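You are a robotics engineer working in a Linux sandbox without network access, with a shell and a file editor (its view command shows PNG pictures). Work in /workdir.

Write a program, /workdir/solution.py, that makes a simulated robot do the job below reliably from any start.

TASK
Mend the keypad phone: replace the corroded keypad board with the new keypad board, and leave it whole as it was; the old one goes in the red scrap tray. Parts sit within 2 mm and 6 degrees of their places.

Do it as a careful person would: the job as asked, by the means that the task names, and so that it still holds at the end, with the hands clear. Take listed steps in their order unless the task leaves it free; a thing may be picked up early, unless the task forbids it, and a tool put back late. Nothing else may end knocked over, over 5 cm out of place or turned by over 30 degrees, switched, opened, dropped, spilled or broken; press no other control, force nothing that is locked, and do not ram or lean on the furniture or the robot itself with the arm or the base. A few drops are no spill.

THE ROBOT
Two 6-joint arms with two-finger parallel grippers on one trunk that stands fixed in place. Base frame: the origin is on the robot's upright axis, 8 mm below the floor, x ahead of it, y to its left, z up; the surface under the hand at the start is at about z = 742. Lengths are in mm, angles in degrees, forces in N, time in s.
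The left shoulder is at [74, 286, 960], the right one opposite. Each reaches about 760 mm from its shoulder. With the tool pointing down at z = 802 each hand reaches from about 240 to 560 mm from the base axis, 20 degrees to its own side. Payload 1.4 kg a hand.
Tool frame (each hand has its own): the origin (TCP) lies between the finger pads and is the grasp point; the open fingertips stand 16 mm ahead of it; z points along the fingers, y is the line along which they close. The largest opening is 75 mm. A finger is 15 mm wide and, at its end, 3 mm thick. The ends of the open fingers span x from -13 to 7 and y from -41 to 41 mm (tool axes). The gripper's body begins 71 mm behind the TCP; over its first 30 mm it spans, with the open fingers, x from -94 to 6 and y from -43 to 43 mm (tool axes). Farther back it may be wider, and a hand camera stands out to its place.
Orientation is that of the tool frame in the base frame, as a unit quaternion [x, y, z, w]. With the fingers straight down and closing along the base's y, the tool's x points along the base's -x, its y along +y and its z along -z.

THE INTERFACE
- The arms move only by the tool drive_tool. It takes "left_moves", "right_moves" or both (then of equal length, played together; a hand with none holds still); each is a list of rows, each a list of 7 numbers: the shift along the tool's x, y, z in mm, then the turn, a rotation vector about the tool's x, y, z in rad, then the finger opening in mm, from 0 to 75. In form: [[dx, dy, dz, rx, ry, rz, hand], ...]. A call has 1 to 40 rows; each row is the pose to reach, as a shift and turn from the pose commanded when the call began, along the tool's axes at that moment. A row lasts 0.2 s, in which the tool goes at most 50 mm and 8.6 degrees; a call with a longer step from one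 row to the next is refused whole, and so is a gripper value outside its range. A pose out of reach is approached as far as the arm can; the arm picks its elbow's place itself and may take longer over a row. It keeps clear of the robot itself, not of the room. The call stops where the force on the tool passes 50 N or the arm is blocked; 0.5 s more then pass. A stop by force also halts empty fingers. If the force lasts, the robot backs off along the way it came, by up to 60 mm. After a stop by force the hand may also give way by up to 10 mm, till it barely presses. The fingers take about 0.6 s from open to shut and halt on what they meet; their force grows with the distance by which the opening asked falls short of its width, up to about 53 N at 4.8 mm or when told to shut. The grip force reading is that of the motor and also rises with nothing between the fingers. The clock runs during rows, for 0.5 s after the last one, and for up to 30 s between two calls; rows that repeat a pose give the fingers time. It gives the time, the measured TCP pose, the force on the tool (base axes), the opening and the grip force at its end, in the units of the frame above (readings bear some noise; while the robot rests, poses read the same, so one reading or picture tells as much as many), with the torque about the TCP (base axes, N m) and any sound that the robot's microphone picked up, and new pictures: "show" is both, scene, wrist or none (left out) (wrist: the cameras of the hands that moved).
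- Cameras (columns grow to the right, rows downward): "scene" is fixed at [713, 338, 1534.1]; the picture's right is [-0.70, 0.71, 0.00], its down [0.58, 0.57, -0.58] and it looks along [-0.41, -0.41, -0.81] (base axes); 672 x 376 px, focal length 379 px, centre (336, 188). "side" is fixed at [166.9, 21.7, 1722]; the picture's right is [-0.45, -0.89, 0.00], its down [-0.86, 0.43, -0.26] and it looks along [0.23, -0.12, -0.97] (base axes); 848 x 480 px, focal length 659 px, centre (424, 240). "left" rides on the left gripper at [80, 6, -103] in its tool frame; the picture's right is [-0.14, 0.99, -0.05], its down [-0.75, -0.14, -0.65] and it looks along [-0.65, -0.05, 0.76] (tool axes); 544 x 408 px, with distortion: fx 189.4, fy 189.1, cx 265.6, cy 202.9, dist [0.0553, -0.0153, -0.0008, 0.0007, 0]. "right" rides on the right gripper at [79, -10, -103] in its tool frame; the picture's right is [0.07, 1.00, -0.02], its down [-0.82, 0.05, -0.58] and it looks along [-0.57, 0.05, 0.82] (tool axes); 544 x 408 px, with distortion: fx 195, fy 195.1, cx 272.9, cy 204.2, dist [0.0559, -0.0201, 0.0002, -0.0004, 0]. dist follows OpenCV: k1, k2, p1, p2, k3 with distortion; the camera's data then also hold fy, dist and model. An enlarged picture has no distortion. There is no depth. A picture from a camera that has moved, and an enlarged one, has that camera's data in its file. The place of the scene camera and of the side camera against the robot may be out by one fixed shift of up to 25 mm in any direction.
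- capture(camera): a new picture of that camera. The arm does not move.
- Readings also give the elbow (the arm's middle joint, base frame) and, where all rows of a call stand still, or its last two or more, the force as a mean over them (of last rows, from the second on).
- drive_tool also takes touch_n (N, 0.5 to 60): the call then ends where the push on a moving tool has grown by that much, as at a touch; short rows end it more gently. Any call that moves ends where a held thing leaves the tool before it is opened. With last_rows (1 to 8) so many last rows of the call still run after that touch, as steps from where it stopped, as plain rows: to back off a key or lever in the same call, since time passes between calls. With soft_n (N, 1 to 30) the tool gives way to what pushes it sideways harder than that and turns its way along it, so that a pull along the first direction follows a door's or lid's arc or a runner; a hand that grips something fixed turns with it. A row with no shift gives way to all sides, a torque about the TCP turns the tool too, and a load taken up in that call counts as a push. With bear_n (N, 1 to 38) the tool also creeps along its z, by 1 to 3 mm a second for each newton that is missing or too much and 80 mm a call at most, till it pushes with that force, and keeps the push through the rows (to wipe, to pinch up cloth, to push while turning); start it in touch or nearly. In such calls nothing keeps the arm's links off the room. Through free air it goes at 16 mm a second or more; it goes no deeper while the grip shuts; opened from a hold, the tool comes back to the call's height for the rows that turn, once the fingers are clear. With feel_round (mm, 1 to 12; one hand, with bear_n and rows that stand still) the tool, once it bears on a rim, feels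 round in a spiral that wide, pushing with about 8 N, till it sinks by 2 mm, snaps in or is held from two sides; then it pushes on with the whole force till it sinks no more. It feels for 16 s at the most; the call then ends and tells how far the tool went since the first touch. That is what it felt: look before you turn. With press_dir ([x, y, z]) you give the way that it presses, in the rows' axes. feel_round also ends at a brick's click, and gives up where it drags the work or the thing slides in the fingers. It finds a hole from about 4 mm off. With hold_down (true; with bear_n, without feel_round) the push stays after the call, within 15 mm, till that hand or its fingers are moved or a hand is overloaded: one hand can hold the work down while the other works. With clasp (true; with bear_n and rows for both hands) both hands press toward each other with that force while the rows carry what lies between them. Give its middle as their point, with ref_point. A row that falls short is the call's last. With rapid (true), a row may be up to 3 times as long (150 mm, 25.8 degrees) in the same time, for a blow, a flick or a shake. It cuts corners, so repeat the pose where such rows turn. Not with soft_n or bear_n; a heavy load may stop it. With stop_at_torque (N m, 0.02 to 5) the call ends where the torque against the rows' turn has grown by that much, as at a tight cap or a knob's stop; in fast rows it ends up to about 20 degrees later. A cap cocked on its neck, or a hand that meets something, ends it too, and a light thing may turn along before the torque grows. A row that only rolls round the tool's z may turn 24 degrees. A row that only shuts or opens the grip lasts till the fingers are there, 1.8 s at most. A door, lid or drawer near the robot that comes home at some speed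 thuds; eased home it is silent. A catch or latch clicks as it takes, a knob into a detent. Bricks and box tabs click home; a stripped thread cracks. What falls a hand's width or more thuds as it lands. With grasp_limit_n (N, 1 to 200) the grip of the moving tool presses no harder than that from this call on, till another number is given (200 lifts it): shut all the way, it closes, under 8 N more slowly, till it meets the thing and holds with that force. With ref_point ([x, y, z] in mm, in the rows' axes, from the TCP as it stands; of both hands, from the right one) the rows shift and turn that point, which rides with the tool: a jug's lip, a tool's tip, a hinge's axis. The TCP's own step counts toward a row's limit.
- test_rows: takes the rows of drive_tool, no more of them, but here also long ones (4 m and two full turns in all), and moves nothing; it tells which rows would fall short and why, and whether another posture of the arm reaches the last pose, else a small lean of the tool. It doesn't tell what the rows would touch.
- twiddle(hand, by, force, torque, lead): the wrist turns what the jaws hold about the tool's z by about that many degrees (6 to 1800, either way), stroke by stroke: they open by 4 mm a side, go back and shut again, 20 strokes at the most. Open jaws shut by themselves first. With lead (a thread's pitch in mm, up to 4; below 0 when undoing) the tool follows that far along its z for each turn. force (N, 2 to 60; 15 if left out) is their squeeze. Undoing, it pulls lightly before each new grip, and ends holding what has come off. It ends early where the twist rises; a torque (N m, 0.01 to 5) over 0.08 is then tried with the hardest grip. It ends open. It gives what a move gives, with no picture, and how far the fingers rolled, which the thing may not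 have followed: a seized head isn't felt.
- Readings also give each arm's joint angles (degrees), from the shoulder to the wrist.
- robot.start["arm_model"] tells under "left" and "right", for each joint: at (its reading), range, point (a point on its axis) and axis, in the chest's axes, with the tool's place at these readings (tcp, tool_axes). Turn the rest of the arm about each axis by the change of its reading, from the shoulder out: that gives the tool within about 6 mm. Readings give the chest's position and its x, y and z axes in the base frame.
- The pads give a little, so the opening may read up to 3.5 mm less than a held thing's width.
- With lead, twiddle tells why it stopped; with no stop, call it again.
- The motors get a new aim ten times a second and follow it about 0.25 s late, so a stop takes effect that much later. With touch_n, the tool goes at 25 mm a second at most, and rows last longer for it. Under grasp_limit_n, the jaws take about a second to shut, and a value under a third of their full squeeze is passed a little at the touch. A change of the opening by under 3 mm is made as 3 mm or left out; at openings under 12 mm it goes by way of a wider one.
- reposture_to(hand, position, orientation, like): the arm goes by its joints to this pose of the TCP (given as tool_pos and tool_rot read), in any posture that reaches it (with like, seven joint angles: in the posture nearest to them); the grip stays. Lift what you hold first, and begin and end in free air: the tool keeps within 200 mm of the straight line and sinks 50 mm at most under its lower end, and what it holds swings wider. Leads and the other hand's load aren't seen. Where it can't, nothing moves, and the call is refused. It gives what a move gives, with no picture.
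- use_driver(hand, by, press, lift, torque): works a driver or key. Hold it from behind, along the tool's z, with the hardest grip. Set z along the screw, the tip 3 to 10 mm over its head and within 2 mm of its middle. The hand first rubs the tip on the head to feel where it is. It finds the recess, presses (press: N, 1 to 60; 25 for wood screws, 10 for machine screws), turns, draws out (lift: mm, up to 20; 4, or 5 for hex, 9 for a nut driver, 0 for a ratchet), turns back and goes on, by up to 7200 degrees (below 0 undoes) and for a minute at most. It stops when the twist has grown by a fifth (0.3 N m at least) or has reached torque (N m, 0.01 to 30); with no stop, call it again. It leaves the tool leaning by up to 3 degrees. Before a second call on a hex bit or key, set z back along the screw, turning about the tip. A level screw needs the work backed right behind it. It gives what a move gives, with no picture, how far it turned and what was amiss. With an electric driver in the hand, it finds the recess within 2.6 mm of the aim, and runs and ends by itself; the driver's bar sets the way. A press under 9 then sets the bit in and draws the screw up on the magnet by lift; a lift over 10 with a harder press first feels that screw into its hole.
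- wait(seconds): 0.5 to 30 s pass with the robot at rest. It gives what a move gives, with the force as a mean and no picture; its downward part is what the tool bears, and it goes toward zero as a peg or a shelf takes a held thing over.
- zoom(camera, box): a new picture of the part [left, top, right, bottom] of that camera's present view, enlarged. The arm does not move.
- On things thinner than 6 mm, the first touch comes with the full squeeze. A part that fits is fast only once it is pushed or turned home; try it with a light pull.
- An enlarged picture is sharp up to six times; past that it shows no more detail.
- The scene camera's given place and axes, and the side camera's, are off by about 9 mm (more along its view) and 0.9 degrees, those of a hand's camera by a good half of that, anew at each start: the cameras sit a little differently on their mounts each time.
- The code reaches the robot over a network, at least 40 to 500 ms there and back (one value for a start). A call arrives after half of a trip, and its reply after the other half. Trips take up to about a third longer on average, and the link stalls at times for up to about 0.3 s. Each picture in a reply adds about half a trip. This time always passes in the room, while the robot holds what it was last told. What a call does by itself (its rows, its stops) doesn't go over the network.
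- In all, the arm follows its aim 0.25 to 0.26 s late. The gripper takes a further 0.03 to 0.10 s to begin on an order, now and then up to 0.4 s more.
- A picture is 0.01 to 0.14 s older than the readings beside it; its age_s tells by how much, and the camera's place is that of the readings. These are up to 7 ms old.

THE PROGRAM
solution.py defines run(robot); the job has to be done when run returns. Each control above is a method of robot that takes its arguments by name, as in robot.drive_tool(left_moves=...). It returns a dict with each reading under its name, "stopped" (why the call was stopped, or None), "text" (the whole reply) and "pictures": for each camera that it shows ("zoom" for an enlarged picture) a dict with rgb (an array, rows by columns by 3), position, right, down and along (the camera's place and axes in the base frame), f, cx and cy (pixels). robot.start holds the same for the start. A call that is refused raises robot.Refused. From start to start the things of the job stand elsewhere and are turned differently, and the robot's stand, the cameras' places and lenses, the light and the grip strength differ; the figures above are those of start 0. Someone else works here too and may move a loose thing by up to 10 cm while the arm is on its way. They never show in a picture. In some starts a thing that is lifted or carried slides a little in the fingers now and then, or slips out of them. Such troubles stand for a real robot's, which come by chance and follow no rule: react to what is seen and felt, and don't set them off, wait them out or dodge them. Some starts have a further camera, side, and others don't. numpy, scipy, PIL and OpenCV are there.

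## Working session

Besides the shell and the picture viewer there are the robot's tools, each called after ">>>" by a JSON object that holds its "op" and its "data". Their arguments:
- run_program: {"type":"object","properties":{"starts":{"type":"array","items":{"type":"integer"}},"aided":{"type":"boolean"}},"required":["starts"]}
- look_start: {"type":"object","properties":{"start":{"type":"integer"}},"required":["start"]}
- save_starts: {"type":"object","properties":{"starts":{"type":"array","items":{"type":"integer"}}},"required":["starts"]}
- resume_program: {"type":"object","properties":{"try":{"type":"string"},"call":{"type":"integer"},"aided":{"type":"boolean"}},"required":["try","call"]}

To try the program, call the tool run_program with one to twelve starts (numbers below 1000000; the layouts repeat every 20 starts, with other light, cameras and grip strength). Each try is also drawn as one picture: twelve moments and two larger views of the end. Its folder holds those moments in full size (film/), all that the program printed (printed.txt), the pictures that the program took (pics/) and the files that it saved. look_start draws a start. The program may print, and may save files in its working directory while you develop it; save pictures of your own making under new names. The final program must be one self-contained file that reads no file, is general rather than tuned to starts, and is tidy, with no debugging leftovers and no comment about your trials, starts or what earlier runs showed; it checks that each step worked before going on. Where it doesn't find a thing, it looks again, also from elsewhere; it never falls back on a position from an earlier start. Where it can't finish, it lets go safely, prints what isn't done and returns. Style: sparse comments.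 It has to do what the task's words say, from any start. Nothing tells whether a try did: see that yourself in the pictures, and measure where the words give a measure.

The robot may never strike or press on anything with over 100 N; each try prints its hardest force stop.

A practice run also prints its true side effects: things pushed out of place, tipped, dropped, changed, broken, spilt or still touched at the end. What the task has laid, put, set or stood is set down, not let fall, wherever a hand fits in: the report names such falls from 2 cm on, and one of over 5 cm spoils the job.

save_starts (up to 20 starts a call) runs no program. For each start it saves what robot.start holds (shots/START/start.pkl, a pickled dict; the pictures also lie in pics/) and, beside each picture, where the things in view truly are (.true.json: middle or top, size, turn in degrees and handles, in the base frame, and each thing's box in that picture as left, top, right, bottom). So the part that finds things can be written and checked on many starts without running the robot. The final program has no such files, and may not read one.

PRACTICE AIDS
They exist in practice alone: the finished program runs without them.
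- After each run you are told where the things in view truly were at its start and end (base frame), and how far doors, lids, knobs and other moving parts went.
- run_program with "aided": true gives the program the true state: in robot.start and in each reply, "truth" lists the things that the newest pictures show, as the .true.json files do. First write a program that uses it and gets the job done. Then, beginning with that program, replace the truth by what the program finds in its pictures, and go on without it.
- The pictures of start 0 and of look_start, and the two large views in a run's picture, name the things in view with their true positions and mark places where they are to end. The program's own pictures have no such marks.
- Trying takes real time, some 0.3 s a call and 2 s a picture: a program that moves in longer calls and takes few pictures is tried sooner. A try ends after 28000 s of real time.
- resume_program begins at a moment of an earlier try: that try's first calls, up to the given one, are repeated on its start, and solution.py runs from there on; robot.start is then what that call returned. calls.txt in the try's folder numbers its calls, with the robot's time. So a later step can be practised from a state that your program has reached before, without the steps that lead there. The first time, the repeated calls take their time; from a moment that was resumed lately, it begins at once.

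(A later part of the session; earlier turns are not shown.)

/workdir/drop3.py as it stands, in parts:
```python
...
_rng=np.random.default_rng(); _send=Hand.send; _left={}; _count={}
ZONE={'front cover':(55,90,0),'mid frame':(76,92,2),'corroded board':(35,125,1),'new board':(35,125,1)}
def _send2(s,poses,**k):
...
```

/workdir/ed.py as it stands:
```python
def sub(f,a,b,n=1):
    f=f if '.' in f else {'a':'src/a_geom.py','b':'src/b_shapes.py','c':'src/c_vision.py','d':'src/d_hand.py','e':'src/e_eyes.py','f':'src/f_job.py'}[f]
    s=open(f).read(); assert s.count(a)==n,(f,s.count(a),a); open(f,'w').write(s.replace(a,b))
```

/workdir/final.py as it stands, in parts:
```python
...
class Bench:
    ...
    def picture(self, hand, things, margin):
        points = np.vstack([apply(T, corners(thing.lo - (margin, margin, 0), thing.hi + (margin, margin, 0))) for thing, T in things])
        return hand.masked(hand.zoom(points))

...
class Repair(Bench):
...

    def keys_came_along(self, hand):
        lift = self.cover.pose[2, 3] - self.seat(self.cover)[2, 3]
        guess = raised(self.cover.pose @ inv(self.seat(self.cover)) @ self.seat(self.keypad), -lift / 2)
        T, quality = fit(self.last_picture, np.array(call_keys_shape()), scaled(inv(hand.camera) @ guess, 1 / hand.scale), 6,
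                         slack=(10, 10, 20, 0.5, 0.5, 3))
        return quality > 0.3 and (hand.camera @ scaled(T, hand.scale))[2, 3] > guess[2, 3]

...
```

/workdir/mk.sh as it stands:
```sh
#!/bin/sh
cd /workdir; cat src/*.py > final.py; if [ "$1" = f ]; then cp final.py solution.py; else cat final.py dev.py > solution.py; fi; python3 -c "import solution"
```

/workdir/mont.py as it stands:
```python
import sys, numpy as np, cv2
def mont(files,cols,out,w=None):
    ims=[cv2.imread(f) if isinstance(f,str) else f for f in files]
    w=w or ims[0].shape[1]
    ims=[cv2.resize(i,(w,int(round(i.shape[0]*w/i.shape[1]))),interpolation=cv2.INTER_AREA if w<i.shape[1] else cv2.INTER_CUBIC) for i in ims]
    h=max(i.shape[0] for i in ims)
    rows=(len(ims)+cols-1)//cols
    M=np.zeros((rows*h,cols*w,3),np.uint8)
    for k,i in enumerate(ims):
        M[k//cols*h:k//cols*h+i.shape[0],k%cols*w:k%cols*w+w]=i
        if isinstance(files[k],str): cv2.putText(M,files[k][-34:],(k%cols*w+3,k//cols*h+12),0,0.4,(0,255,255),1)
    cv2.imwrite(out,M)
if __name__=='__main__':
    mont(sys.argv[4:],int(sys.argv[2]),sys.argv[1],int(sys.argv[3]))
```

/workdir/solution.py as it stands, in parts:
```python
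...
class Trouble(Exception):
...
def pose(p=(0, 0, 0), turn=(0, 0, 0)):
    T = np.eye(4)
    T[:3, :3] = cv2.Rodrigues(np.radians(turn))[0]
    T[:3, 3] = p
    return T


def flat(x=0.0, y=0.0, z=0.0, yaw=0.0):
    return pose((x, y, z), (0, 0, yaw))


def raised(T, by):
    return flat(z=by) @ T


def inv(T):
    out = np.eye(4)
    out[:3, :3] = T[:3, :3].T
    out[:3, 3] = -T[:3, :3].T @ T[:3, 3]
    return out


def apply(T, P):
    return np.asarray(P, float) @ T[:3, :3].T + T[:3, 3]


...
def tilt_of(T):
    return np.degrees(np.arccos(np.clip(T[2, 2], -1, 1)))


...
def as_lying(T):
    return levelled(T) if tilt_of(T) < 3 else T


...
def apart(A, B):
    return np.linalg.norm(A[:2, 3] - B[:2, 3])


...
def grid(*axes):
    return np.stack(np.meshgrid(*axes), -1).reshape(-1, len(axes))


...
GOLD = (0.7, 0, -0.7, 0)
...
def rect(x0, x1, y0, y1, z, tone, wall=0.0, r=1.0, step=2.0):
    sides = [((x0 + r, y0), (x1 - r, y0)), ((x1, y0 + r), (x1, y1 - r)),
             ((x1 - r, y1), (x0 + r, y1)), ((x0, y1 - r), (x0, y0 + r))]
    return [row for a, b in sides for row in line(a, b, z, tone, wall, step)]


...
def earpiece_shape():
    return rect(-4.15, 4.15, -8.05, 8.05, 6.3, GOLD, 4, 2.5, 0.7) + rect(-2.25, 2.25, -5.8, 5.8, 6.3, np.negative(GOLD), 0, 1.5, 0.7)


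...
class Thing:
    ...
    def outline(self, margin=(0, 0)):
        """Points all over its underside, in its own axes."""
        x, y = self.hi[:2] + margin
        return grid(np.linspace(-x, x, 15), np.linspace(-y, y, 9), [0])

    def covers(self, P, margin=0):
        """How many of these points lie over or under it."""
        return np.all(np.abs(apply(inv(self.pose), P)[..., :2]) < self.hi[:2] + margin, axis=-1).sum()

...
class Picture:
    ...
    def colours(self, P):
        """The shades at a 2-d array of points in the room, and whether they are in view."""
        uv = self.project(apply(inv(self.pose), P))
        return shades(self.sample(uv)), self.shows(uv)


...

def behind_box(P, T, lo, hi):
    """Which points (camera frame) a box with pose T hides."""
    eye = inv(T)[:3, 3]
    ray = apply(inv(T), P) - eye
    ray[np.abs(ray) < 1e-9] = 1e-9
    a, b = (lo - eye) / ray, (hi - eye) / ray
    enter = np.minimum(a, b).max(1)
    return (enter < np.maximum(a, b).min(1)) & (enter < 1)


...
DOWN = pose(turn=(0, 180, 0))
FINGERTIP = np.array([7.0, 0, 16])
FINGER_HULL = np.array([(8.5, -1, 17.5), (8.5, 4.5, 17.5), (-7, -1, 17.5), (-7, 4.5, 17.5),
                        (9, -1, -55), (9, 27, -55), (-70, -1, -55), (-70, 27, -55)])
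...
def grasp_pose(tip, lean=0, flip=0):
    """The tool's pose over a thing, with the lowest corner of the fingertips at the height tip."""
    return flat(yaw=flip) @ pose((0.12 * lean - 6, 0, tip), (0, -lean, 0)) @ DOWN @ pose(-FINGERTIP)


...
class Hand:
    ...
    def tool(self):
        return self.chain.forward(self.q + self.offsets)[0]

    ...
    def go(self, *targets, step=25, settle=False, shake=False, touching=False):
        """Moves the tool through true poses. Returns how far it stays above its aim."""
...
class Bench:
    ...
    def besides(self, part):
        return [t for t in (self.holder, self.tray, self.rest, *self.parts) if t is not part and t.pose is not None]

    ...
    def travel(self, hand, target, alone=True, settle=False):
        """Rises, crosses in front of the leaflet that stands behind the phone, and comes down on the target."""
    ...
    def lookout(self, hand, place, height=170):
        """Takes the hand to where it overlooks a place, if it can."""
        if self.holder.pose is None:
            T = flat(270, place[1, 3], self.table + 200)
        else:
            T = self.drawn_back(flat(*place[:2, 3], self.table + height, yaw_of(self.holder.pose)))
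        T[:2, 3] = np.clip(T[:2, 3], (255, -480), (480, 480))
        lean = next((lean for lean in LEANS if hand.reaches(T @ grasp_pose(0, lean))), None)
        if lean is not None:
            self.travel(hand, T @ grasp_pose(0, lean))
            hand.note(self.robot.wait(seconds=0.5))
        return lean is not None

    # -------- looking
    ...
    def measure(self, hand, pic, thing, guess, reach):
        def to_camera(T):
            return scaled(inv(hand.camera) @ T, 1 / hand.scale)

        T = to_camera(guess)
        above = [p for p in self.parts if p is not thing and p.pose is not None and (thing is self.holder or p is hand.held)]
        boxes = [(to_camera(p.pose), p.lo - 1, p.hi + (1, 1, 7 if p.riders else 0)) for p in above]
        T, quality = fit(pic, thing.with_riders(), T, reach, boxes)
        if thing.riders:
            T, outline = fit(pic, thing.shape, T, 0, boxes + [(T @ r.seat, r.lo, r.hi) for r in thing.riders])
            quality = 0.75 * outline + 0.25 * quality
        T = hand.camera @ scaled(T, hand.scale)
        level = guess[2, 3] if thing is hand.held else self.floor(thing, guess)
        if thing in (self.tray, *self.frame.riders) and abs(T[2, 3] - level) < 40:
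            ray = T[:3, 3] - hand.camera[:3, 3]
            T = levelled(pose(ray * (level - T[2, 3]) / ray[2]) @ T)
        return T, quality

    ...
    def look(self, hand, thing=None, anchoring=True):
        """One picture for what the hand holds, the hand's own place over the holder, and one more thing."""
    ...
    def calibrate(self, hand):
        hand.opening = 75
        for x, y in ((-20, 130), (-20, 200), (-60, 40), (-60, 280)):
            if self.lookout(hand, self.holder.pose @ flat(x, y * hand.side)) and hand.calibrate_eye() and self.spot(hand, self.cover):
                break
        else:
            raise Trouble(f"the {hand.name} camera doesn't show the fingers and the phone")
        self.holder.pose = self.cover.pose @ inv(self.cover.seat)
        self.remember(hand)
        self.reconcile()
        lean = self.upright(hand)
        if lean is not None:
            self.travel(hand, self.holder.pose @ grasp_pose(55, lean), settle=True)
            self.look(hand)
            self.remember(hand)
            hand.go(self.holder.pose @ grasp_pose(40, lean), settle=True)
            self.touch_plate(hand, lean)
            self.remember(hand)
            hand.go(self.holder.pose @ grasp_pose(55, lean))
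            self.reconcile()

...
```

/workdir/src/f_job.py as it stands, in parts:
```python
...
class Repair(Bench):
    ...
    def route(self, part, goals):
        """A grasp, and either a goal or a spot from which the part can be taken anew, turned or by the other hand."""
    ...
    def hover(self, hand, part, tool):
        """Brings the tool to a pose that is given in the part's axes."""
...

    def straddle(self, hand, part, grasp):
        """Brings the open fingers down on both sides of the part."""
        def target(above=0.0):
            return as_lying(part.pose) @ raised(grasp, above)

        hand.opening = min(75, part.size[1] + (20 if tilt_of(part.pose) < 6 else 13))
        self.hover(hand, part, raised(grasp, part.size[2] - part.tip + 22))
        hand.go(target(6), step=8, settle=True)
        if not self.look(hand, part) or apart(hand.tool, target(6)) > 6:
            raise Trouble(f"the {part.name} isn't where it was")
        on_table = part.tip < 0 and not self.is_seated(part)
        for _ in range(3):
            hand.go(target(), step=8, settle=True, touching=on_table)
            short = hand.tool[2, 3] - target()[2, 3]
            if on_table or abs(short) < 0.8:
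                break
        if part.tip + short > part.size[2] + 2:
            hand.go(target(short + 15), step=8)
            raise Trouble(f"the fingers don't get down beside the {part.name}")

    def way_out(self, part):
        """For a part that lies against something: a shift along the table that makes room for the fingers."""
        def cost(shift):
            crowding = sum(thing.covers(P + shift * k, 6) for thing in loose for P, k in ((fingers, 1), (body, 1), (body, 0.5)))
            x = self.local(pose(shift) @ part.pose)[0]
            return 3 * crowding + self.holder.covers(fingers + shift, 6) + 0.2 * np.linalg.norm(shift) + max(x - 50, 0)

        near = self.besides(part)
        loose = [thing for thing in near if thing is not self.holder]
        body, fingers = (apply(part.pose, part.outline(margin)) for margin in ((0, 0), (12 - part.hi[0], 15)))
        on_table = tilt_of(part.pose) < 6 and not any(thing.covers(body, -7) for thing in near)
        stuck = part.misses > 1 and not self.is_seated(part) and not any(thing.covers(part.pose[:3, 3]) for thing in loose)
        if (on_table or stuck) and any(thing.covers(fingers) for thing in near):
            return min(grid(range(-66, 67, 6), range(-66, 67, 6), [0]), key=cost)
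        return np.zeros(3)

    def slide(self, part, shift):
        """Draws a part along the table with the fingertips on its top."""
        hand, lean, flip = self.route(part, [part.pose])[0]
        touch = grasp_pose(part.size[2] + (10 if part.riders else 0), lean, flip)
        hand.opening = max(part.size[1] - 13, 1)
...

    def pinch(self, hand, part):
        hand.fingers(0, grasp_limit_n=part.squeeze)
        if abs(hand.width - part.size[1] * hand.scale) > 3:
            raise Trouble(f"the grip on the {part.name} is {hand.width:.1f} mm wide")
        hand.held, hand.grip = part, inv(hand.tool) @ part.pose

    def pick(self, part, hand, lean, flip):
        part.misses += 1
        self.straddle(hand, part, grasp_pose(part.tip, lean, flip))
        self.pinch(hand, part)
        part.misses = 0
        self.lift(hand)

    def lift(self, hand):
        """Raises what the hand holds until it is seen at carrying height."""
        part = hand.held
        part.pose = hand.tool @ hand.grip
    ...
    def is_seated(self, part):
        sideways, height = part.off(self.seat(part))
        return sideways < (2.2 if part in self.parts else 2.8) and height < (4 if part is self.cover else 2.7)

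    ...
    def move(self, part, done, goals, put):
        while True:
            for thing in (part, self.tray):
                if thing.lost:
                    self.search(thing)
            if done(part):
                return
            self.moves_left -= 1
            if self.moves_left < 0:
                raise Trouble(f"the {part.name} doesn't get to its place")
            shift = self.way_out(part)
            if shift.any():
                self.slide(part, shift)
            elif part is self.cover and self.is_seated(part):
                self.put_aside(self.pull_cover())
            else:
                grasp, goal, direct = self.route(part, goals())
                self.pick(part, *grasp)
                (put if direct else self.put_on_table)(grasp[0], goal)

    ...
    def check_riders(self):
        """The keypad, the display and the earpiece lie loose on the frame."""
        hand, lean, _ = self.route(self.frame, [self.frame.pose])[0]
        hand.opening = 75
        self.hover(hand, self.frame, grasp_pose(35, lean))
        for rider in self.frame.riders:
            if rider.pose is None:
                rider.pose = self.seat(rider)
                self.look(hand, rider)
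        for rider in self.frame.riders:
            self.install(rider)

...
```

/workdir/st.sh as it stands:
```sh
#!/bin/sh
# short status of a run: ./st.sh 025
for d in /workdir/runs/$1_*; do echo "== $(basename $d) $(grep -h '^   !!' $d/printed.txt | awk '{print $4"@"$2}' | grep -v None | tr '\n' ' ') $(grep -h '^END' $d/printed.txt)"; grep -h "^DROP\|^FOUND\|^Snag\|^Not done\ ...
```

View /workdir/view/a.png

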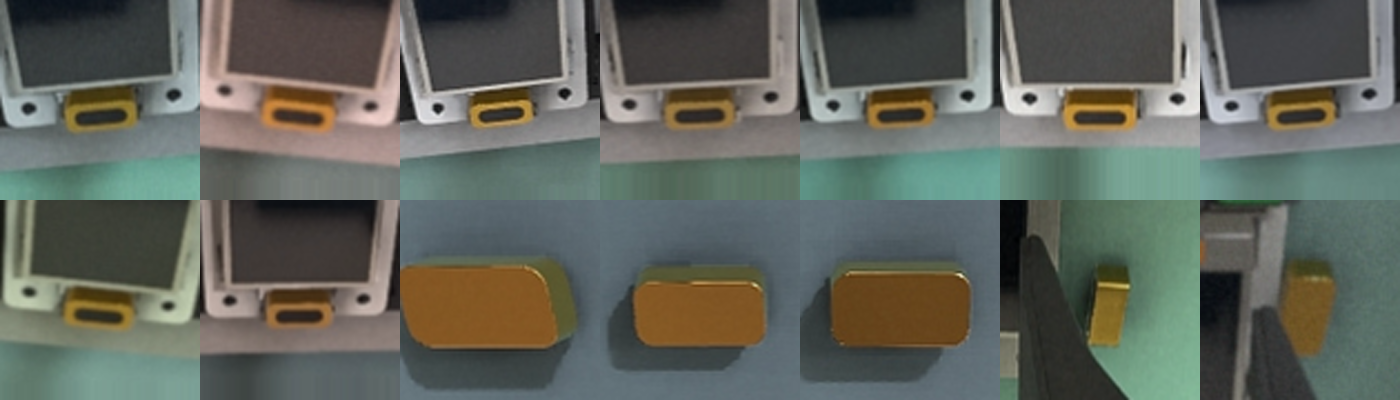

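```bash
cd /workdir; cat > e_.py <<'EOF'
from ed import sub
import re
s=open('src/f_job.py').read()
a=s.index('    def straddle('); b=s.index('    def pinch(')
s=s[:a]+'''    def straddle(self, hand, part, grasp):
        """Brings the open fingers down on both sides of the part, closer to it where room is short."""
        def target(above=0.0):
            return as_lying(part.pose) @ raised(grasp, above)

        on_table = part.tip < 0 and not self.is_seated(part)
        for play in (20, 6) if tilt_of(part.pose) < 6 else (6,):
            hand.opening = min(75, part.size[1] + 20)
            self.hover(hand, part, raised(grasp, part.size[2] - part.tip + 22))
            hand.opening = min(hand.opening, part.size[1] * hand.scale + play)
            halt = 6 if play > 6 else part.size[2] - part.tip + 4
            hand.go(target(halt), step=8, settle=True)
            if not self.look(hand, part) or apart(hand.tool, target(halt)) > 6:
                raise Trouble(f"the {part.name} isn't where it was")
            for _ in range(3):
                hand.go(target(halt), target(-part.misses * on_table), step=8, settle=True, shake=play == 6, touching=on_table)
                short, halt = hand.tool[2, 3] - target()[2, 3], 0
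                if on_table or abs(short) < 0.8:
                    break
            if part.tip + short < part.size[2] + (2 if play == 6 else -0.7):
                return
            hand.go(target(short + 15), step=8)
        raise Trouble(f"the fingers don't get down beside the {part.name}")

    def obstacle(self, part):
        """What has to be slid away before the fingers have room: the part itself, a neighbour, or None."""
        body, fingers = (apply(part.pose, part.outline(margin)) for margin in ((0, 0), (12 - part.hi[0], 12)))
        near = [thing for thing in self.besides(part) if thing.covers(fingers)]
        if near and tilt_of(part.pose) < 6 and not any(thing.covers(body, -7) for thing in self.besides(part)):
            return part
        if near and part.misses > 1 and not self.is_seated(part) and not self.rest.covers(part.pose[:3, 3], -30):
            return next((thing for thing in near if thing in self.parts and not self.is_seated(thing)), part)
        return None

    def way_out(self, part):
        """The shift along the table that best frees a part. From the tray's rim it leads into the tray."""
        def crowding(shift):
            return sum(thing.covers(room + shift * k) for thing in self.besides(part) for k in (0.5, 1)) + 0.3 * np.linalg.norm(shift)

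        if self.tray.covers(part.pose[:3, 3]):
            return (self.tray.pose - part.pose)[:3, 3] * (0.7, 0.7, 0)
        room = apply(part.pose, part.outline((4, 24)))
        return min(grid(range(-55, 56, 10), range(-55, 56, 10), [0]), key=crowding)

    def slide(self, part, shift):
        """Draws a part along with the fingertips on its top."""
        hand, lean, flip = self.route(part, [part.pose])[0]
        touch = grasp_pose(part.size[2] + (10 if part.riders else 0), lean, flip)
        hand.opening = part.size[1] - 13
        self.hover(hand, part, raised(touch, 22))
        pressed = as_lying(part.pose) @ raised(touch, -7)
        lag = 12 * shift / np.linalg.norm(shift)
        hand.go(pressed, pose(shift + lag) @ pressed, step=3, touching=True)
        part.pose, part.lost = hand.tool @ inv(touch), True
        hand.go(hand.tool, raised(hand.tool, 25), step=8, settle=True)
        self.look(hand, part)

'''+s[b:]
open('src/f_job.py','w').write(s)
sub('f','''part.size[1] * hand.scale) > 3:
            raise''','''part.size[1] * hand.scale + 0.5) > 2:
            raise''')
sub('f','''        part.misses += 1
        self.straddle(hand, part, grasp_pose(part.tip, lean, flip))
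        self.pinch(hand, part)
        part.misses = 0
''','''        try:
            self.straddle(hand, part, grasp_pose(part.tip, lean, flip))
            self.pinch(hand, part)
        except Trouble:
            part.misses += 1
            raise
        part.misses = 0
''')
sub('f','''            shift = self.way_out(part)
            if shift.any():
                self.slide(part, shift)
''','''            obstacle = self.obstacle(part)
            if obstacle:
                self.slide(obstacle, self.way_out(obstacle))
                part.misses, part.lost = 0, True
''')
sub('e','''(thing is self.holder or p is hand.held)]''','''(thing in (self.holder, self.tray) or p is hand.held)]''')
sub('e','''        if lean is not None:
            self.travel(hand, T @ grasp_pose(0, lean))
''','''        if lean is not None:
            hand.go(raised(hand.tool, max(0, self.table + 80 - hand.tool[2, 3]))) if hand.opening < 75 else None
            hand.opening = 75
            self.travel(hand, T @ grasp_pose(0, lean))
''')
sub('e','''            hand.go(raised(hand.tool, max(0, self.table + 80 - hand.tool[2, 3]))) if hand.opening < 75 else None
''','')
sub('e','''        hand.opening = 75
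        for x, y in''','''        for x, y in''')
sub('d','''    return flat(yaw=flip) @ pose((0.12 * lean - 6, 0, tip), (0, -lean, 0)) @ DOWN @ pose(-FINGERTIP)
''','''    T = pose((0.12 * lean - 6, 0, 0), (0, -lean, 0)) @ DOWN @ pose(-FINGERTIP)
    return flat(z=tip - min(apply(T, FINGER_HEEL)[2], 0), yaw=flip) @ T
''')
sub('d','''FINGER_HULL =''','''FINGER_HEEL = np.array([-6.0, 0, 14])
FINGER_HULL =''')
sub('b','''    return rect(-4.15, 4.15, -8.05, 8.05, 6.3, GOLD, 4, 2.5, 0.7) + rect(-2.25, 2.25, -5.8, 5.8, 6.3, np.negative(GOLD), 0, 1.5, 0.7)''','''    return rect(-4.15, 4.15, -8.05, 8.05, 6.3, GOLD, 5.2, 2.5, 0.5)''')
sub('c','''def behind_box(''','''def shows_grille(pic, T):
    """The earpiece is plain gold but for the dark grille in its top."""
    places = [grid((-0.5, 0.5, 1.5), (-y, y), [6.3]) for y in (3, 7)]
    middle, rim = np.median(pic.colours(apply(T, places))[0][..., 0], axis=1)
    return rim - middle > 0.3


def behind_box(''')
sub('drop3.py',"'front cover':(55,90,0),'mid frame':(76,92,2),'corroded board':(35,125,1),'new board':(35,125,1)","'front cover':(55,90,0),'mid frame':(76,92,0),'corroded board':(40,95,1),'new board':(40,95,1)")
EOF
python3 e_.py; ./mk.sh; cat drop3.py >> solution.py
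```

```text
(no output)
```

>>> {"op": "run_program", "data": {"starts": [2,4,9,13,17], "aided": true}}

```text
start 2: the program ran to its end; ended at 685 s after 292 calls; force stops 0; side effects: none; picture: runs/041_start2/film.png
truly, at the start (base frame, mm): new keypad board middle [523.0, -307.0, 746.0], turned 98.0 degrees; grey rubber keypad middle [323.0, -42.0, 764.0], turned -91.0 degrees; small phone display middle [367.0, -43.0, 763.0], turned -91.0 degrees; black back shell middle [345.0, -42.0, 753.0], turned -91.0 degrees; orange front cover middle [345.0, -42.0, 759.0], turned -91.0 degrees; scrap top [461.0, 188.0, 740.0], turned -106.0 degrees; red scrap tray middle [461.0, 188.0, 749.0], turned -106.0 degrees; leaflet middle [647.0, -30.0, 871.0], turned -93.0 degrees; narrow board rest middle [519.0, -308.0, 740.0], turned -109.0 degrees
truly, at the end (base frame, mm): new keypad board middle [346.0, -42.0, 754.0], turned -91.0 degrees; white mid frame middle [346.0, -42.0, 759.0], turned -91.0 degrees; grey rubber keypad middle [324.0, -41.0, 764.0], turned -91.0 degrees; small phone display middle [368.0, -43.0, 762.0], turned -91.0 degrees; gold earpiece middle [395.0, -43.0, 762.0], turned -91.0 degrees; black back shell middle [346.0, -42.0, 753.0], turned -91.0 degrees; orange front cover middle [346.0, -42.0, 759.0], turned -91.0 degrees; corroded keypad board middle [464.0, 189.0, 742.0], turned -106.0 degrees; scrap top [464.0, 190.0, 740.0], turned -106.0 degrees; narrow board rest middle [519.0, -308.0, 740.0], turned -109.0 degrees; red scrap tray middle [464.0, 190.0, 749.0], turned -106.0 degrees
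y0.0 t0.0) err [-1.9  1.1 -3.3] [0.  0.6 0.1] short -3.3 F [-0.8 -0.1 -1.4]  e119
END t 685 cpu 15
=============================================================================================================================================================================================================================================================================================================================================================================================================================================================================================================================================================================================================================================================================================================================================================================================================================================================================================================================================================================================================================================================================================================================================================================================================================================================================================================================================================================================================================================================================================================================================================================================================================================================================================================================================================================================================================================================================================================================================================================================================================================================================================================================================================================================================================================================================================================================================================================================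===================================================================================================

start 4: the program ran to its end; ended at 765 s after 336 calls; force stops 0; side effects: none; picture: runs/041_start4/film.png
truly, at the start (base frame, mm): new keypad board middle [321.0, -403.0, 753.0], turned -95.0 degrees; grey rubber keypad middle [269.0, -70.0, 772.0], turned -95.0 degrees; small phone display middle [314.0, -74.0, 770.0], turned -95.0 degrees; black back shell middle [292.0, -72.0, 760.0], turned -95.0 degrees; orange front cover middle [292.0, -72.0, 767.0], turned -95.0 degrees; scrap top [400.0, 220.0, 747.0], turned -148.0 degrees; leaflet middle [516.0, -99.0, 870.0], turned -102.0 degrees; narrow board rest middle [327.0, -401.0, 748.0], turned -95.0 degrees; red scrap tray middle [400.0, 220.0, 755.0], turned -148.0 degrees
truly, at the end (base frame, mm): new keypad board middle [293.0, -72.0, 762.0], turned -95.0 degrees; white mid frame middle [293.0, -72.0, 766.0], turned -95.0 degrees; grey rubber keypad middle [270.0, -70.0, 772.0], turned -95.0 degrees; small phone display middle [314.0, -74.0, 770.0], turned -95.0 degrees; gold earpiece middle [342.0, -77.0, 770.0], turned -95.0 degrees; black back shell middle [292.0, -72.0, 760.0], turned -95.0 degrees; orange front cover middle [292.0, -72.0, 767.0], turned -95.0 degrees; corroded keypad board middle [404.0, 215.0, 749.0], turned -148.0 degrees; scrap top [400.0, 220.0, 747.0], turned -148.0 degrees; narrow board rest middle [327.0, -401.0, 748.0], turned -95.0 degrees; coiled cable middle [347.0, 634.0, 915.0]; red scrap tray middle [400.0, 220.0, 755.0], turned -148.0 degrees; bottom right small parts cabinet drawer middle [537.0, 644.0, 937.0], slid to 0.0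 (shut 0.0, open 125.0); third right small parts cabinet drawer middle [537.0, 644.0, 1010.0], slid to 0.0 (shut 0.0, open 125.0); leaflet middle [516.0, -99.0, 870.0], turned -102.0 degrees; second right small parts cabinet drawer middle [537.0, 644.0, 1083.0], slid to 0.0 (shut 0.0, open 125.0)
truly, parts that move: bottom right small parts cabinet drawer slides from 0 (shut) to 125 (open) mm: 0 at the start, 0 to 0 on the way, 0 at the end; third right small parts cabinet drawer slides from 0 (shut) to 125 (open) mm: 0 at the start, 0 to 0 on the way, 0 at the end; second right small parts cabinet drawer slides from 0 (shut) to 125 (open) mm: 0 at the start, 0 to 0 on the way, 0 at the end
0 t0.0) err [ 0.   1.  -1.1] [ 0.4 -0.1  0.2] short -1.1 F [-1.1  0.6 -0.3]  e118
END t 765 cpu 19
=============================================================================================================================================================================================================================================================================================================================================================================================================================================================================================================================================================================================================================================================================================================================================================================================================================================================================================================================================================================================================================================================================================================================================================================================================================================================================================================================================================================================================================================================================================================================================================================================================================================================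===================================================================================================================================================================================================================================================================================================================================================================================================================================================================================================================================================================================================================================================================================================================================================================================================================================

start 9: the program ran to its end; ended at 631 s after 253 calls; force stops 0; side effects: none; picture: runs/041_start9/film.png
truly, at the start (base frame, mm): new keypad board middle [455.0, -394.0, 742.0], turned -100.0 degrees; grey rubber keypad middle [321.0, -40.0, 760.0], turned -104.0 degrees; small phone display middle [364.0, -51.0, 758.0], turned -104.0 degrees; black back shell middle [343.0, -46.0, 748.0], turned -104.0 degrees; orange front cover middle [343.0, -46.0, 754.0], turned -104.0 degrees; scrap top [483.0, 225.0, 736.0], turned -155.0 degrees; narrow board rest middle [452.0, -390.0, 736.0], turned -99.0 degrees; leaflet middle [634.0, -104.0, 866.0], turned -108.0 degrees; red scrap tray middle [483.0, 225.0, 744.0], turned -155.0 degrees
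truly, at the end (base frame, mm): new keypad board middle [343.0, -46.0, 750.0], turned -104.0 degrees; white mid frame middle [343.0, -46.0, 754.0], turned -104.0 degrees; grey rubber keypad middle [320.0, -41.0, 760.0], turned -104.0 degrees; small phone display middle [364.0, -52.0, 758.0], turned -104.0 degrees; gold earpiece middle [390.0, -58.0, 758.0], turned -104.0 degrees; black back shell middle [343.0, -46.0, 748.0], turned -104.0 degrees; orange front cover middle [343.0, -46.0, 754.0], turned -104.0 degrees; corroded keypad board middle [482.0, 228.0, 737.0], turned -155.0 degrees; scrap top [483.0, 225.0, 736.0], turned -155.0 degrees; narrow board rest middle [452.0, -390.0, 736.0], turned -99.0 degrees; red scrap tray middle [483.0, 225.0, 744.0], turned -155.0 degrees; coiled cable middle [556.0, 702.0, 903.0]
0 t0.0) err [-2.4  1.6 -3.9] [-0.2  0.5  0.2] short -3.9 F [-1.6  0.9 -1.6]  e121
END t 630 cpu 12
====================================================================================================================================================================================================================================================================================================================================================================================================================================================================================================================================================================================================================================================================================================================================================================================================================================================================================================================================================================================================================================================================================================================================================================================================================================================================================================================================================================================================================================================================================================================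============================================================================================================================================================================================================================================================================================================================================================================================================================================================================================================================================================================================================================================================================================================================================================================================================================================================================================================================================================================

start 13: the program ran to its end; ended at 449 s after 208 calls; force stops 0; side effects: none; picture: runs/041_start13/film.png
truly, at the start (base frame, mm): new keypad board middle [335.0, -173.0, 748.0], turned -79.0 degrees; grey rubber keypad middle [284.0, 18.0, 766.0], turned -100.0 degrees; small phone display middle [327.0, 11.0, 764.0], turned -100.0 degrees; black back shell middle [306.0, 14.0, 755.0], turned -100.0 degrees; orange front cover middle [306.0, 14.0, 761.0], turned -100.0 degrees; scrap top [471.0, 310.0, 743.0], turned -92.0 degrees; narrow board rest middle [332.0, -175.0, 743.0], turned -53.0 degrees; leaflet middle [542.0, -31.0, 881.0], turned -100.0 degrees; red scrap tray middle [471.0, 310.0, 751.0], turned -92.0 degrees
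truly, at the end (base frame, mm): new keypad board middle [335.0, -173.0, 748.0], turned -79.0 degrees; white mid frame middle [308.0, 126.0, 742.0], turned -101.0 degrees; grey rubber keypad middle [286.0, 133.0, 748.0], turned -101.0 degrees; small phone display middle [329.0, 123.0, 745.0], turned -101.0 degrees; gold earpiece middle [355.0, 117.0, 745.0], turned -101.0 degrees; black back shell middle [306.0, 14.0, 755.0], turned -100.0 degrees; orange front cover middle [234.0, -290.0, 748.0], turned -100.0 degrees; corroded keypad board middle [324.0, 86.0, 744.0], turned -102.0 degrees; scrap top [471.0, 310.0, 743.0], turned -92.0 degrees; red scrap tray middle [471.0, 310.0, 751.0], turned -92.0 degrees; narrow board rest middle [332.0, -175.0, 743.0], turned -53.0 degrees
0 t0.0) err [ 0.1 -1.  -5.3] [-0.1  0.7  0.2] short -5.3 F [ 0.2 -0.3 -0.8]  e120
END t 448 cpu 11
==================================================================================================================================================================================================================================================================================================================================================================================================================================================================================================================================================================================================================================================================================================================================================================================================================================================================================================================================================================================================================================================================================================================================================================================================================================================================================================================================================================================================================================================================================================================================================================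==============================================================================================================================================================================================================================================================================================================================================================================================================================================================================================================================================================================================================================================================================================================================================================================================================================================================================================================================

start 17: the program ran to its end; ended at 615 s after 259 calls; force stops 0; side effects: none; picture: runs/041_start17/film.png
truly, at the start (base frame, mm): new keypad board middle [485.0, -228.0, 748.0], turned 92.0 degrees; grey rubber keypad middle [325.0, 56.0, 766.0], turned -78.0 degrees; small phone display middle [369.0, 65.0, 764.0], turned -78.0 degrees; black back shell middle [348.0, 61.0, 754.0], turned -78.0 degrees; orange front cover middle [348.0, 61.0, 761.0], turned -78.0 degrees; scrap top [348.0, 318.0, 742.0], turned -87.0 degrees; red scrap tray middle [348.0, 318.0, 750.0], turned -87.0 degrees; leaflet middle [629.0, 110.0, 868.0], turned -82.0 degrees; narrow board rest middle [487.0, -230.0, 742.0], turned -88.0 degrees
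truly, at the end (base frame, mm): new keypad board middle [348.0, 61.0, 756.0], turned -78.0 degrees; white mid frame middle [348.0, 61.0, 760.0], turned -78.0 degrees; grey rubber keypad middle [326.0, 57.0, 766.0], turned -78.0 degrees; small phone display middle [370.0, 66.0, 764.0], turned -79.0 degrees; gold earpiece middle [397.0, 71.0, 764.0], turned -78.0 degrees; black back shell middle [348.0, 61.0, 754.0], turned -78.0 degrees; orange front cover middle [348.0, 61.0, 761.0], turned -78.0 degrees; corroded keypad board middle [349.0, 319.0, 744.0], turned -87.0 degrees; scrap top [348.0, 318.0, 742.0], turned -87.0 degrees; red scrap tray middle [348.0, 318.0, 750.0], turned -87.0 degrees; narrow board rest middle [487.0, -230.0, 742.0], turned -88.0 degrees; privacy film pack middle [239.0, -655.0, 648.0], turned 11.0 degrees; screen glass pack middle [241.0, -687.0, 644.0], turned 11.0 degrees; earpiece pack middle [239.0, -719.0, 636.0], turned 11.0 degrees
0 t0.0) err [-1.5 -1.3 -3.5] [ 0.1  0.5 -0.3] short -3.4 F [-0.5 -0.5 -1.4]  e119
END t 616 cpu 20
==================================================================================================================================================================================================================================================================================================================================================================================================================================================================================================================================================================================================================================================================================================================================================================================================================================================================================================================================================================================================================================================================================================================================================================================================================================================================================================================================================================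==============================================================================================================================================================================================================================================================================================================================================================================================================================================================================================================================================================================================================================================================================================================================================================================================================================================================================================================================================================================================================================================================================================================================
```

```bash
cd /workdir && cp -r src bak/src041; ./st.sh 041 | cut -c1-95 | grep -v DROP | head -50; f=runs/041_start13/printed.txt; grep -n "^> \(put_on\|slide\|pick\)" $f | cut -c1-100; python3 mont.py view/a.png 3 500 $(ls runs/041_start13/v*.jpg | sed -n '34p;40p;$p')
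```

```text
== 041_start13 pop@117  END t 448 cpu 11
      1 FOUND corroded board (6.3,67.5,1.5 y-2.2 t3.1) v031
      1 Snag: the grip on the corroded board is 0.0 mm wide.
      1 Snag: the fingers don't get down beside the corroded board.
      6 Snag: the mid frame isn't where it was.
      1 Not done: putting the corroded board in the tray, fitting the new board, putting the fr
== 041_start17 pop@112 snap@603  END t 616 cpu 20
      1 FOUND new board (77.0,-316.5,-2.4 y170.7 t0.2) v010
      1 Snag: the left arm stopped in row 7 (left hand): the held thing left the tool; the comm
      1 FOUND corroded board (-1.6,13.9,15.7 y-3.4 t24.2) v033
      1 FOUND new board (-4.8,-67.6,3.2 y27.0 t2.8) v050
      1 The phone is mended and the corroded board is in the scrap tray.
== 041_start2 pop,@112 snap@114 snap@670  END t 685 cpu 15
      1 FOUND corroded board (9.9,62.3,6.9 y0.0 t15.0) v030
      1 Snag: the grip on the corroded board is 0.0 mm wide.
      1 Snag: the corroded board isn't where it was.
      1 FOUND corroded board (10.5,69.8,0.2 y7.2 t8.7) v038
      1 FOUND slid [-25  45] (-84.3,144.3,-6.2 y5.2 t1.1) False v042
      1 FOUND corroded board (9.3,69.0,1.0 y6.7 t9.1) v043
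      1 FOUND new board (13.3,-72.9,2.5 y29.8 t1.8) v059
      1 The phone is mended and the corroded board is in the scrap tray.
== 041_start4 pop@108 snap@752  END t 765 cpu 19
      1 FOUND corroded board (-18.3,61.4,-5.1 y0.1 t16.6) v036
      1 Snag: the corroded board isn't where it was.
      1 FOUND corroded board (-20.7,60.2,-9.7 y-0.7 t17.0) v040
      1 Snag: the corroded board isn't where it was.
      1 FOUND corroded board (-19.4,59.9,-9.9 y-0.8 t17.0) v044
      1 FOUND slid [ 5 55] (-8.7,150.6,-6.3 y0.3 t0.3) False v048
      1 FOUND corroded board (-21.1,61.2,-10.7 y-0.5 t17.1) v049
      1 Snag: the left arm stopped in row 14 (left hand): the held thing left the tool; the com
      1 FOUND corroded board (-22.5,203.6,6.7 y-37.1 t15.3) v054
      1 FOUND new board (20.1,-98.2,-0.9 y-0.1 t1.3) v066
      1 The phone is mended and the corroded board is in the scrap tray.
== 041_start9 pop@134 SHORT@388 SHORT@392 snap@614  END t 630 cpu 12
      1 FOUND new board (192.7,-313.7,-3.0 y4.4 t0.5) v014
      1 FOUND corroded board (13.7,83.1,4.6 y-10.6 t14.5) v033
      1 Snag: the right arm fell short.
      1 The phone is mended and the corroded board is in the scrap tray.
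100:> put_on_table right (268.6,-286.1,734.9 y-6.8 t0.0) t 153
110:> pick mid frame left 0 0 t 180
130:> put_on_table left (307.7,132.3,734.9 y-7.1 t0.0) t 214
144:> pick corroded board left 0 0 t 240
178:> pick corroded board left 0 0 t 291
197:> pick corroded board left 0 0 t 324
226:> slide mid frame  t 367
238:> slide mid frame  t 380
250:> slide mid frame  t 394
262:> slide mid frame  t 408
274:> slide mid frame  t 422
286:> slide mid frame  t 436
```

View /workdir/view/a.png

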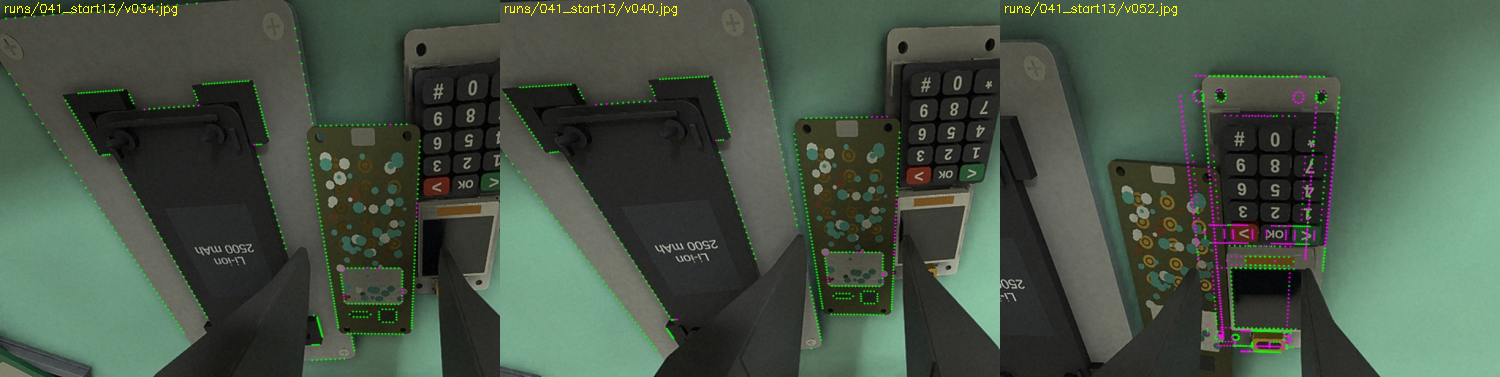

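```bash
cd /workdir && f=runs/041_start13/printed.txt; sed -n '100,108p;227,231p' $f | cut -c1-130; f=runs/041_start9/printed.txt; n=$(grep -n SHORT $f | head -1 | cut -d: -f1); sed -n "$((n-5)),$((n+8))p" $f | cut -c1-150; grep -B4 "corroded board isn't where" runs/041_start4/printed.txt | head -5 | cut -c1-130
```

```text
> put_on_table right (268.6,-286.1,734.9 y-6.8 t0.0) t 153
    go r (309.4,-291.0,771.2 y-6.9 t12.4) err [-0.4  2.  -1. ] [-0.1  0.1 -0.2] short -0.9 F [-0.7 -0.1 -1. ] se e121
   v019 r front cover r 4 q 0.95 [ 0.1 -0.   0.   0.3  0.3 -0.1] (268.2,-284.3,752.0 y-6.6 t0.6)
    go r (309.2,-290.8,751.4 y-6.8 t12.1) err [-4.5  1.1  2.3] [-0.6  1.2  0. ] short 2.5 F [0.9 0.3 0.3] seto e121
    go r (309.2,-290.8,747.4 y-6.8 t12.1) err [-6.6  1.9  5.6] [-0.6  1.8  0. ] short 5.8 F [1.  0.8 2.4] seto e121
    go r (309.2,-290.8,752.2 y-6.8 t12.1) err [-4.6  1.6  2.3] [-0.5  1.1  0.1] short 2.4 F [-1.7  0.2  0.2] tose e121
   fingers 61.0 60.9
    go r (305.4,-289.1,804.9 y-7.0 t13.0) err [-0.2 -0.1 -0.9] [-0.1  0.   0.1] short -0.8 F [-0.5 -0.4  0.3] se e120
   v020 r front cover r 4 q 0.99 [-1.8  1.1  2.1  0.4  1.1  0.4] (262.1,-282.8,738.9 y-6.6 t2.3)
    go l (311.5,132.0,786.0 y-6.9 t0.0) err [-0.2  0.3 -0.9] [-0.2 -0.   0.1] short -0.9 F [ 0.1 -0.5  0.1] se e114
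   v042 l mid frame r 4 q 0.22 [ 0.3 -2.8 -1.9 -1.9  1.2 -2.5] (310.5,129.3,732.8 y-9.5 t2.3)
   v042 l mid frame r 14 q 0.37 [ 0.3  4.9  0.4  0.  -0.2 -1.5] (311.3,136.9,735.0 y-8.4 t0.1)
Snag: the mid frame isn't where it was.
> empty_hands t 374
    go r (451.5,-396.4,750.8 y-10.2 t30.0) err [-0.7  0.5 -1.1] [-0.2  0.3 -0.2] short -1.1 F [ 0.7  0.1 -0.9] seto e121
   fingers 0 40.7
    go r (452.0,-395.9,779.6 y-10.0 t30.0) err [-0.1  0.6 -0.5] [0.  0.1 0. ] short -0.5 F [ 0.6 -0.3 -0.2] se e120
   v042 r new board r 4 q 0.89 [ 1.4  0.5  0.7  0.1 -0.3  0.1] (457.1,-396.2,764.1 y-10.1 t0.6)
> put_in_phone right (345.5,-46.2,745.7 y-14.2 t0.0) t 384
   !! 388 right SHORT row 10 (row 10: the arm would meet the robot's body; short by 6.0 mm and 0.0 degrees)
Snag: the right arm fell short.
> empty_hands t 388
> put_on_table right (373.9,147.7,728.9 y-10.1 t0.0) t 391
   !! 392 right SHORT row 2 (row 2: the arm would meet the robot's body; short by 6.0 mm and 0.0 degrees)
    go r (312.0,-360.0,744.0 y-10.2 t28.8) err [ 2.9 -0.8  2.5] [ 0.1 -0.4 -0. ] short 2.5 F [ 0.2 -0.3  1.1] to e156
   fingers 52.7 52.9
    go r (315.0,-360.7,798.9 y-10.2 t29.4) err [ 0.5 -0.1 -0.2] [-0.  -0.  -0.1] short -0.2 F [-1.4  0.3  0.3] se e153
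   v043 r new board r 4 q 0.98 [ 0.8 -0.7 -3.7  0.1 -0.2 -0. ] (320.5,-362.5,727.8 y-10.2 t0.6)
   v038 r phone holder r 4 q 0.50 [ 1.4  1.  -0.2 -0.4  0.2  1. ] (284.0,-75.3,744.3 y-4.2 t0.4)
   v038 r phone holder r 25 q 0.78 [4.7 3.1 1.9 0.4 0.8 0.3] (287.5,-73.5,746.4 y-4.9 t0.9)
   v038 r corroded board r 4 q 0.17 [ 3.3 -4.9  0.1  0.7 -1.6  1.3] (272.7,-18.3,741.0 y-3.4 t16.1)
   v038 r corroded board r 14 q 0.27 [-12.1  -9.1 -12.9   0.2   1.2   0.3] (257.0,-24.6,729.3 y-5.2 t16.4)
Snag: the corroded board isn't where it was.
```

```bash
cd /workdir && grep -n -A14 "^def truth" two.py | head -30; grep -h "^  holder" runs/03[49]_*/printed.txt | awk 'NR%4==0' | head -5
```

```text
17:def truth(s):
18-    t={}
19-    for f in glob.glob(f'shots/{s}/pics/*.true.json')+glob.glob(f'shots/{s}/*.true.json'):
20-        d=json.load(open(f))
21-        for x in (d if isinstance(d,list) else d['things']): t[x['name']]=x
22-    return t
23-class Rb: pass
24-def setup(s):
25-    r=Rb(); r.start=pickle.load(open(f'shots/{s}/start.pkl','rb')); return Repair(r)
26-if __name__=='__main__':
27-    print(truth(0)['orange front cover'])
  holder (399.2,10.7,742.8 y0.4 t0.0) [-0.8  0.4 -0.3 -0.6  0.5  0.6] [ 0.5  0.7 -1.  -1.8  0.9  0.5]
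  holder (282.1,-75.9,744.2 y-5.2 t0.0) [-1.5  1.4  0.8  1.6 -1.3  2.4] [-1.4  1.   1.7  0.2 -0.5 -1.7]
  holder (331.7,-50.9,748.9 y-6.7 t0.0) [ 1.2  0.7 -1.1 -3.3  1.1  0.3] [-1.3  0.5 -0.3 -1.   2.1  1.8]
  holder (312.9,26.4,744.4 y-7.6 t0.0) [-3.5  0.1  0.9  0.1 -1.3 -2.1] [ 1.1  0.4 -0.7 -4.1 -1.6  3.3]
  holder (305.5,-22.6,739.6 y3.3 t0.0) [ 2.   0.2 -0.2 -1.5  1.9  2. ] [-1.7  0.2  0.9  1.4  0.7 -1.2]
```

```bash
cd /workdir && python3 - <<'EOF'
from ed import sub
sub('mock.py','''    def keys_came''','''    def picture(s,*a): pass
    def anchor(s,*a): pass
    def keys_came''')
EOF
time OMP_NUM_THREADS=1 python3 mock.py 4 2>&1 | tail -50 | cut -c1-220
```

```text
4 1 [('shelf', '', 'straddle', 'pick')] [] []
4 2 [('shelf', '', 'straddle', 'pick')] [] []
9 0 [('shelf', 'new', 'travel', 'put_in_phone')] [] []
9 1 [('shelf', '', 'travel', 'hover'), ('shelf', 'new', 'travel', 'put_in_phone')] [] []
9 2 [('shelf', 'new', 'travel', 'put_in_phone')] [] []
9 3 [('shelf', '', 'travel', 'hover'), ('shelf', 'new', 'travel', 'put_in_phone')] [] []
13 0 [] ['Not done: taking the frame out, putting the corrod', 'Snag: there is no room for the mid frame on the ta'] []
0 [7, 7, 7, 7] ['fro -95,-105', 'mid -95,105', 'cor 46,292', 'new -80,-210']
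1 [6, 6, 6, 6] ['fro -95,105', 'mid -95,-104', 'cor 38,315']
2 [7, 7, 7, 7] ['fro -65,-105', 'mid -50,105', 'cor 111,231', 'new 25,-210']
3 [7, 7, 7, 7] ['fro -95,105', 'mid -95,-105', 'cor 118,304', 'new 9,-195']
4 [7, 6, 6, 7] ['fro -4,105', 'mid 10,-104', 'cor 10,225', 'cor 82,300']
5 [6, 6, 6, 6] ['fro -124,-105', 'mid -95,104', 'cor 107,355']
6 [7, 7, 7, 7] ['fro -50,-105', 'mid -35,104', 'cor 95,341', 'new 25,-209']
7 [6, 7, 6, 6] ['fro -65,105', 'mid -20,-104', 'cor 96,327']
8 [7, 7, 7, 7] ['fro -80,104', 'mid -80,-104', 'cor 53,333', 'new 25,-150']
9 [6, 6, 6, 6] ['fro -65,105', 'mid -20,-104', 'cor 70,296']
10 [7, 7, 7, 7] ['fro -95,105', 'mid -95,-105', 'cor 1,265', 'new 25,-180']
11 [6, 6, 6, 6] ['fro -80,104', 'mid -80,-105', 'cor -2,316']
12 [6, 6, 6, 6] ['fro -95,-104', 'mid -80,105', 'cor 20,346']
13 [10, 6, 6, 6] ['fro -35,104']
14 [7, 7, 7, 7] ['fro -94,104', 'mid -94,-105', 'cor 201,323', 'new -140,-209']
15 [7, 7, 7, 7] ['fro -65,-105', 'mid -35,105', 'cor 160,352', 'new -35,-225']
16 [7, 7, 7, 7] ['fro -20,105', 'mid -20,-105', 'cor 128,320', 'new -50,-210']
17 [7, 7, 7, 7] ['fro -65,105', 'mid -50,-105', 'cor 53,251', 'new -35,-210']
18 [6, 6, 6, 6] ['fro -95,-105', 'mid -94,105', 'cor 5,309']
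19 [7, 7, 7, 7] ['fro -95,-104', 'mid -95,105', 'cor 92,277', 'new 25,-165']
real	1m42.933s
user	3m22.702s
sys	0m0.339s
```

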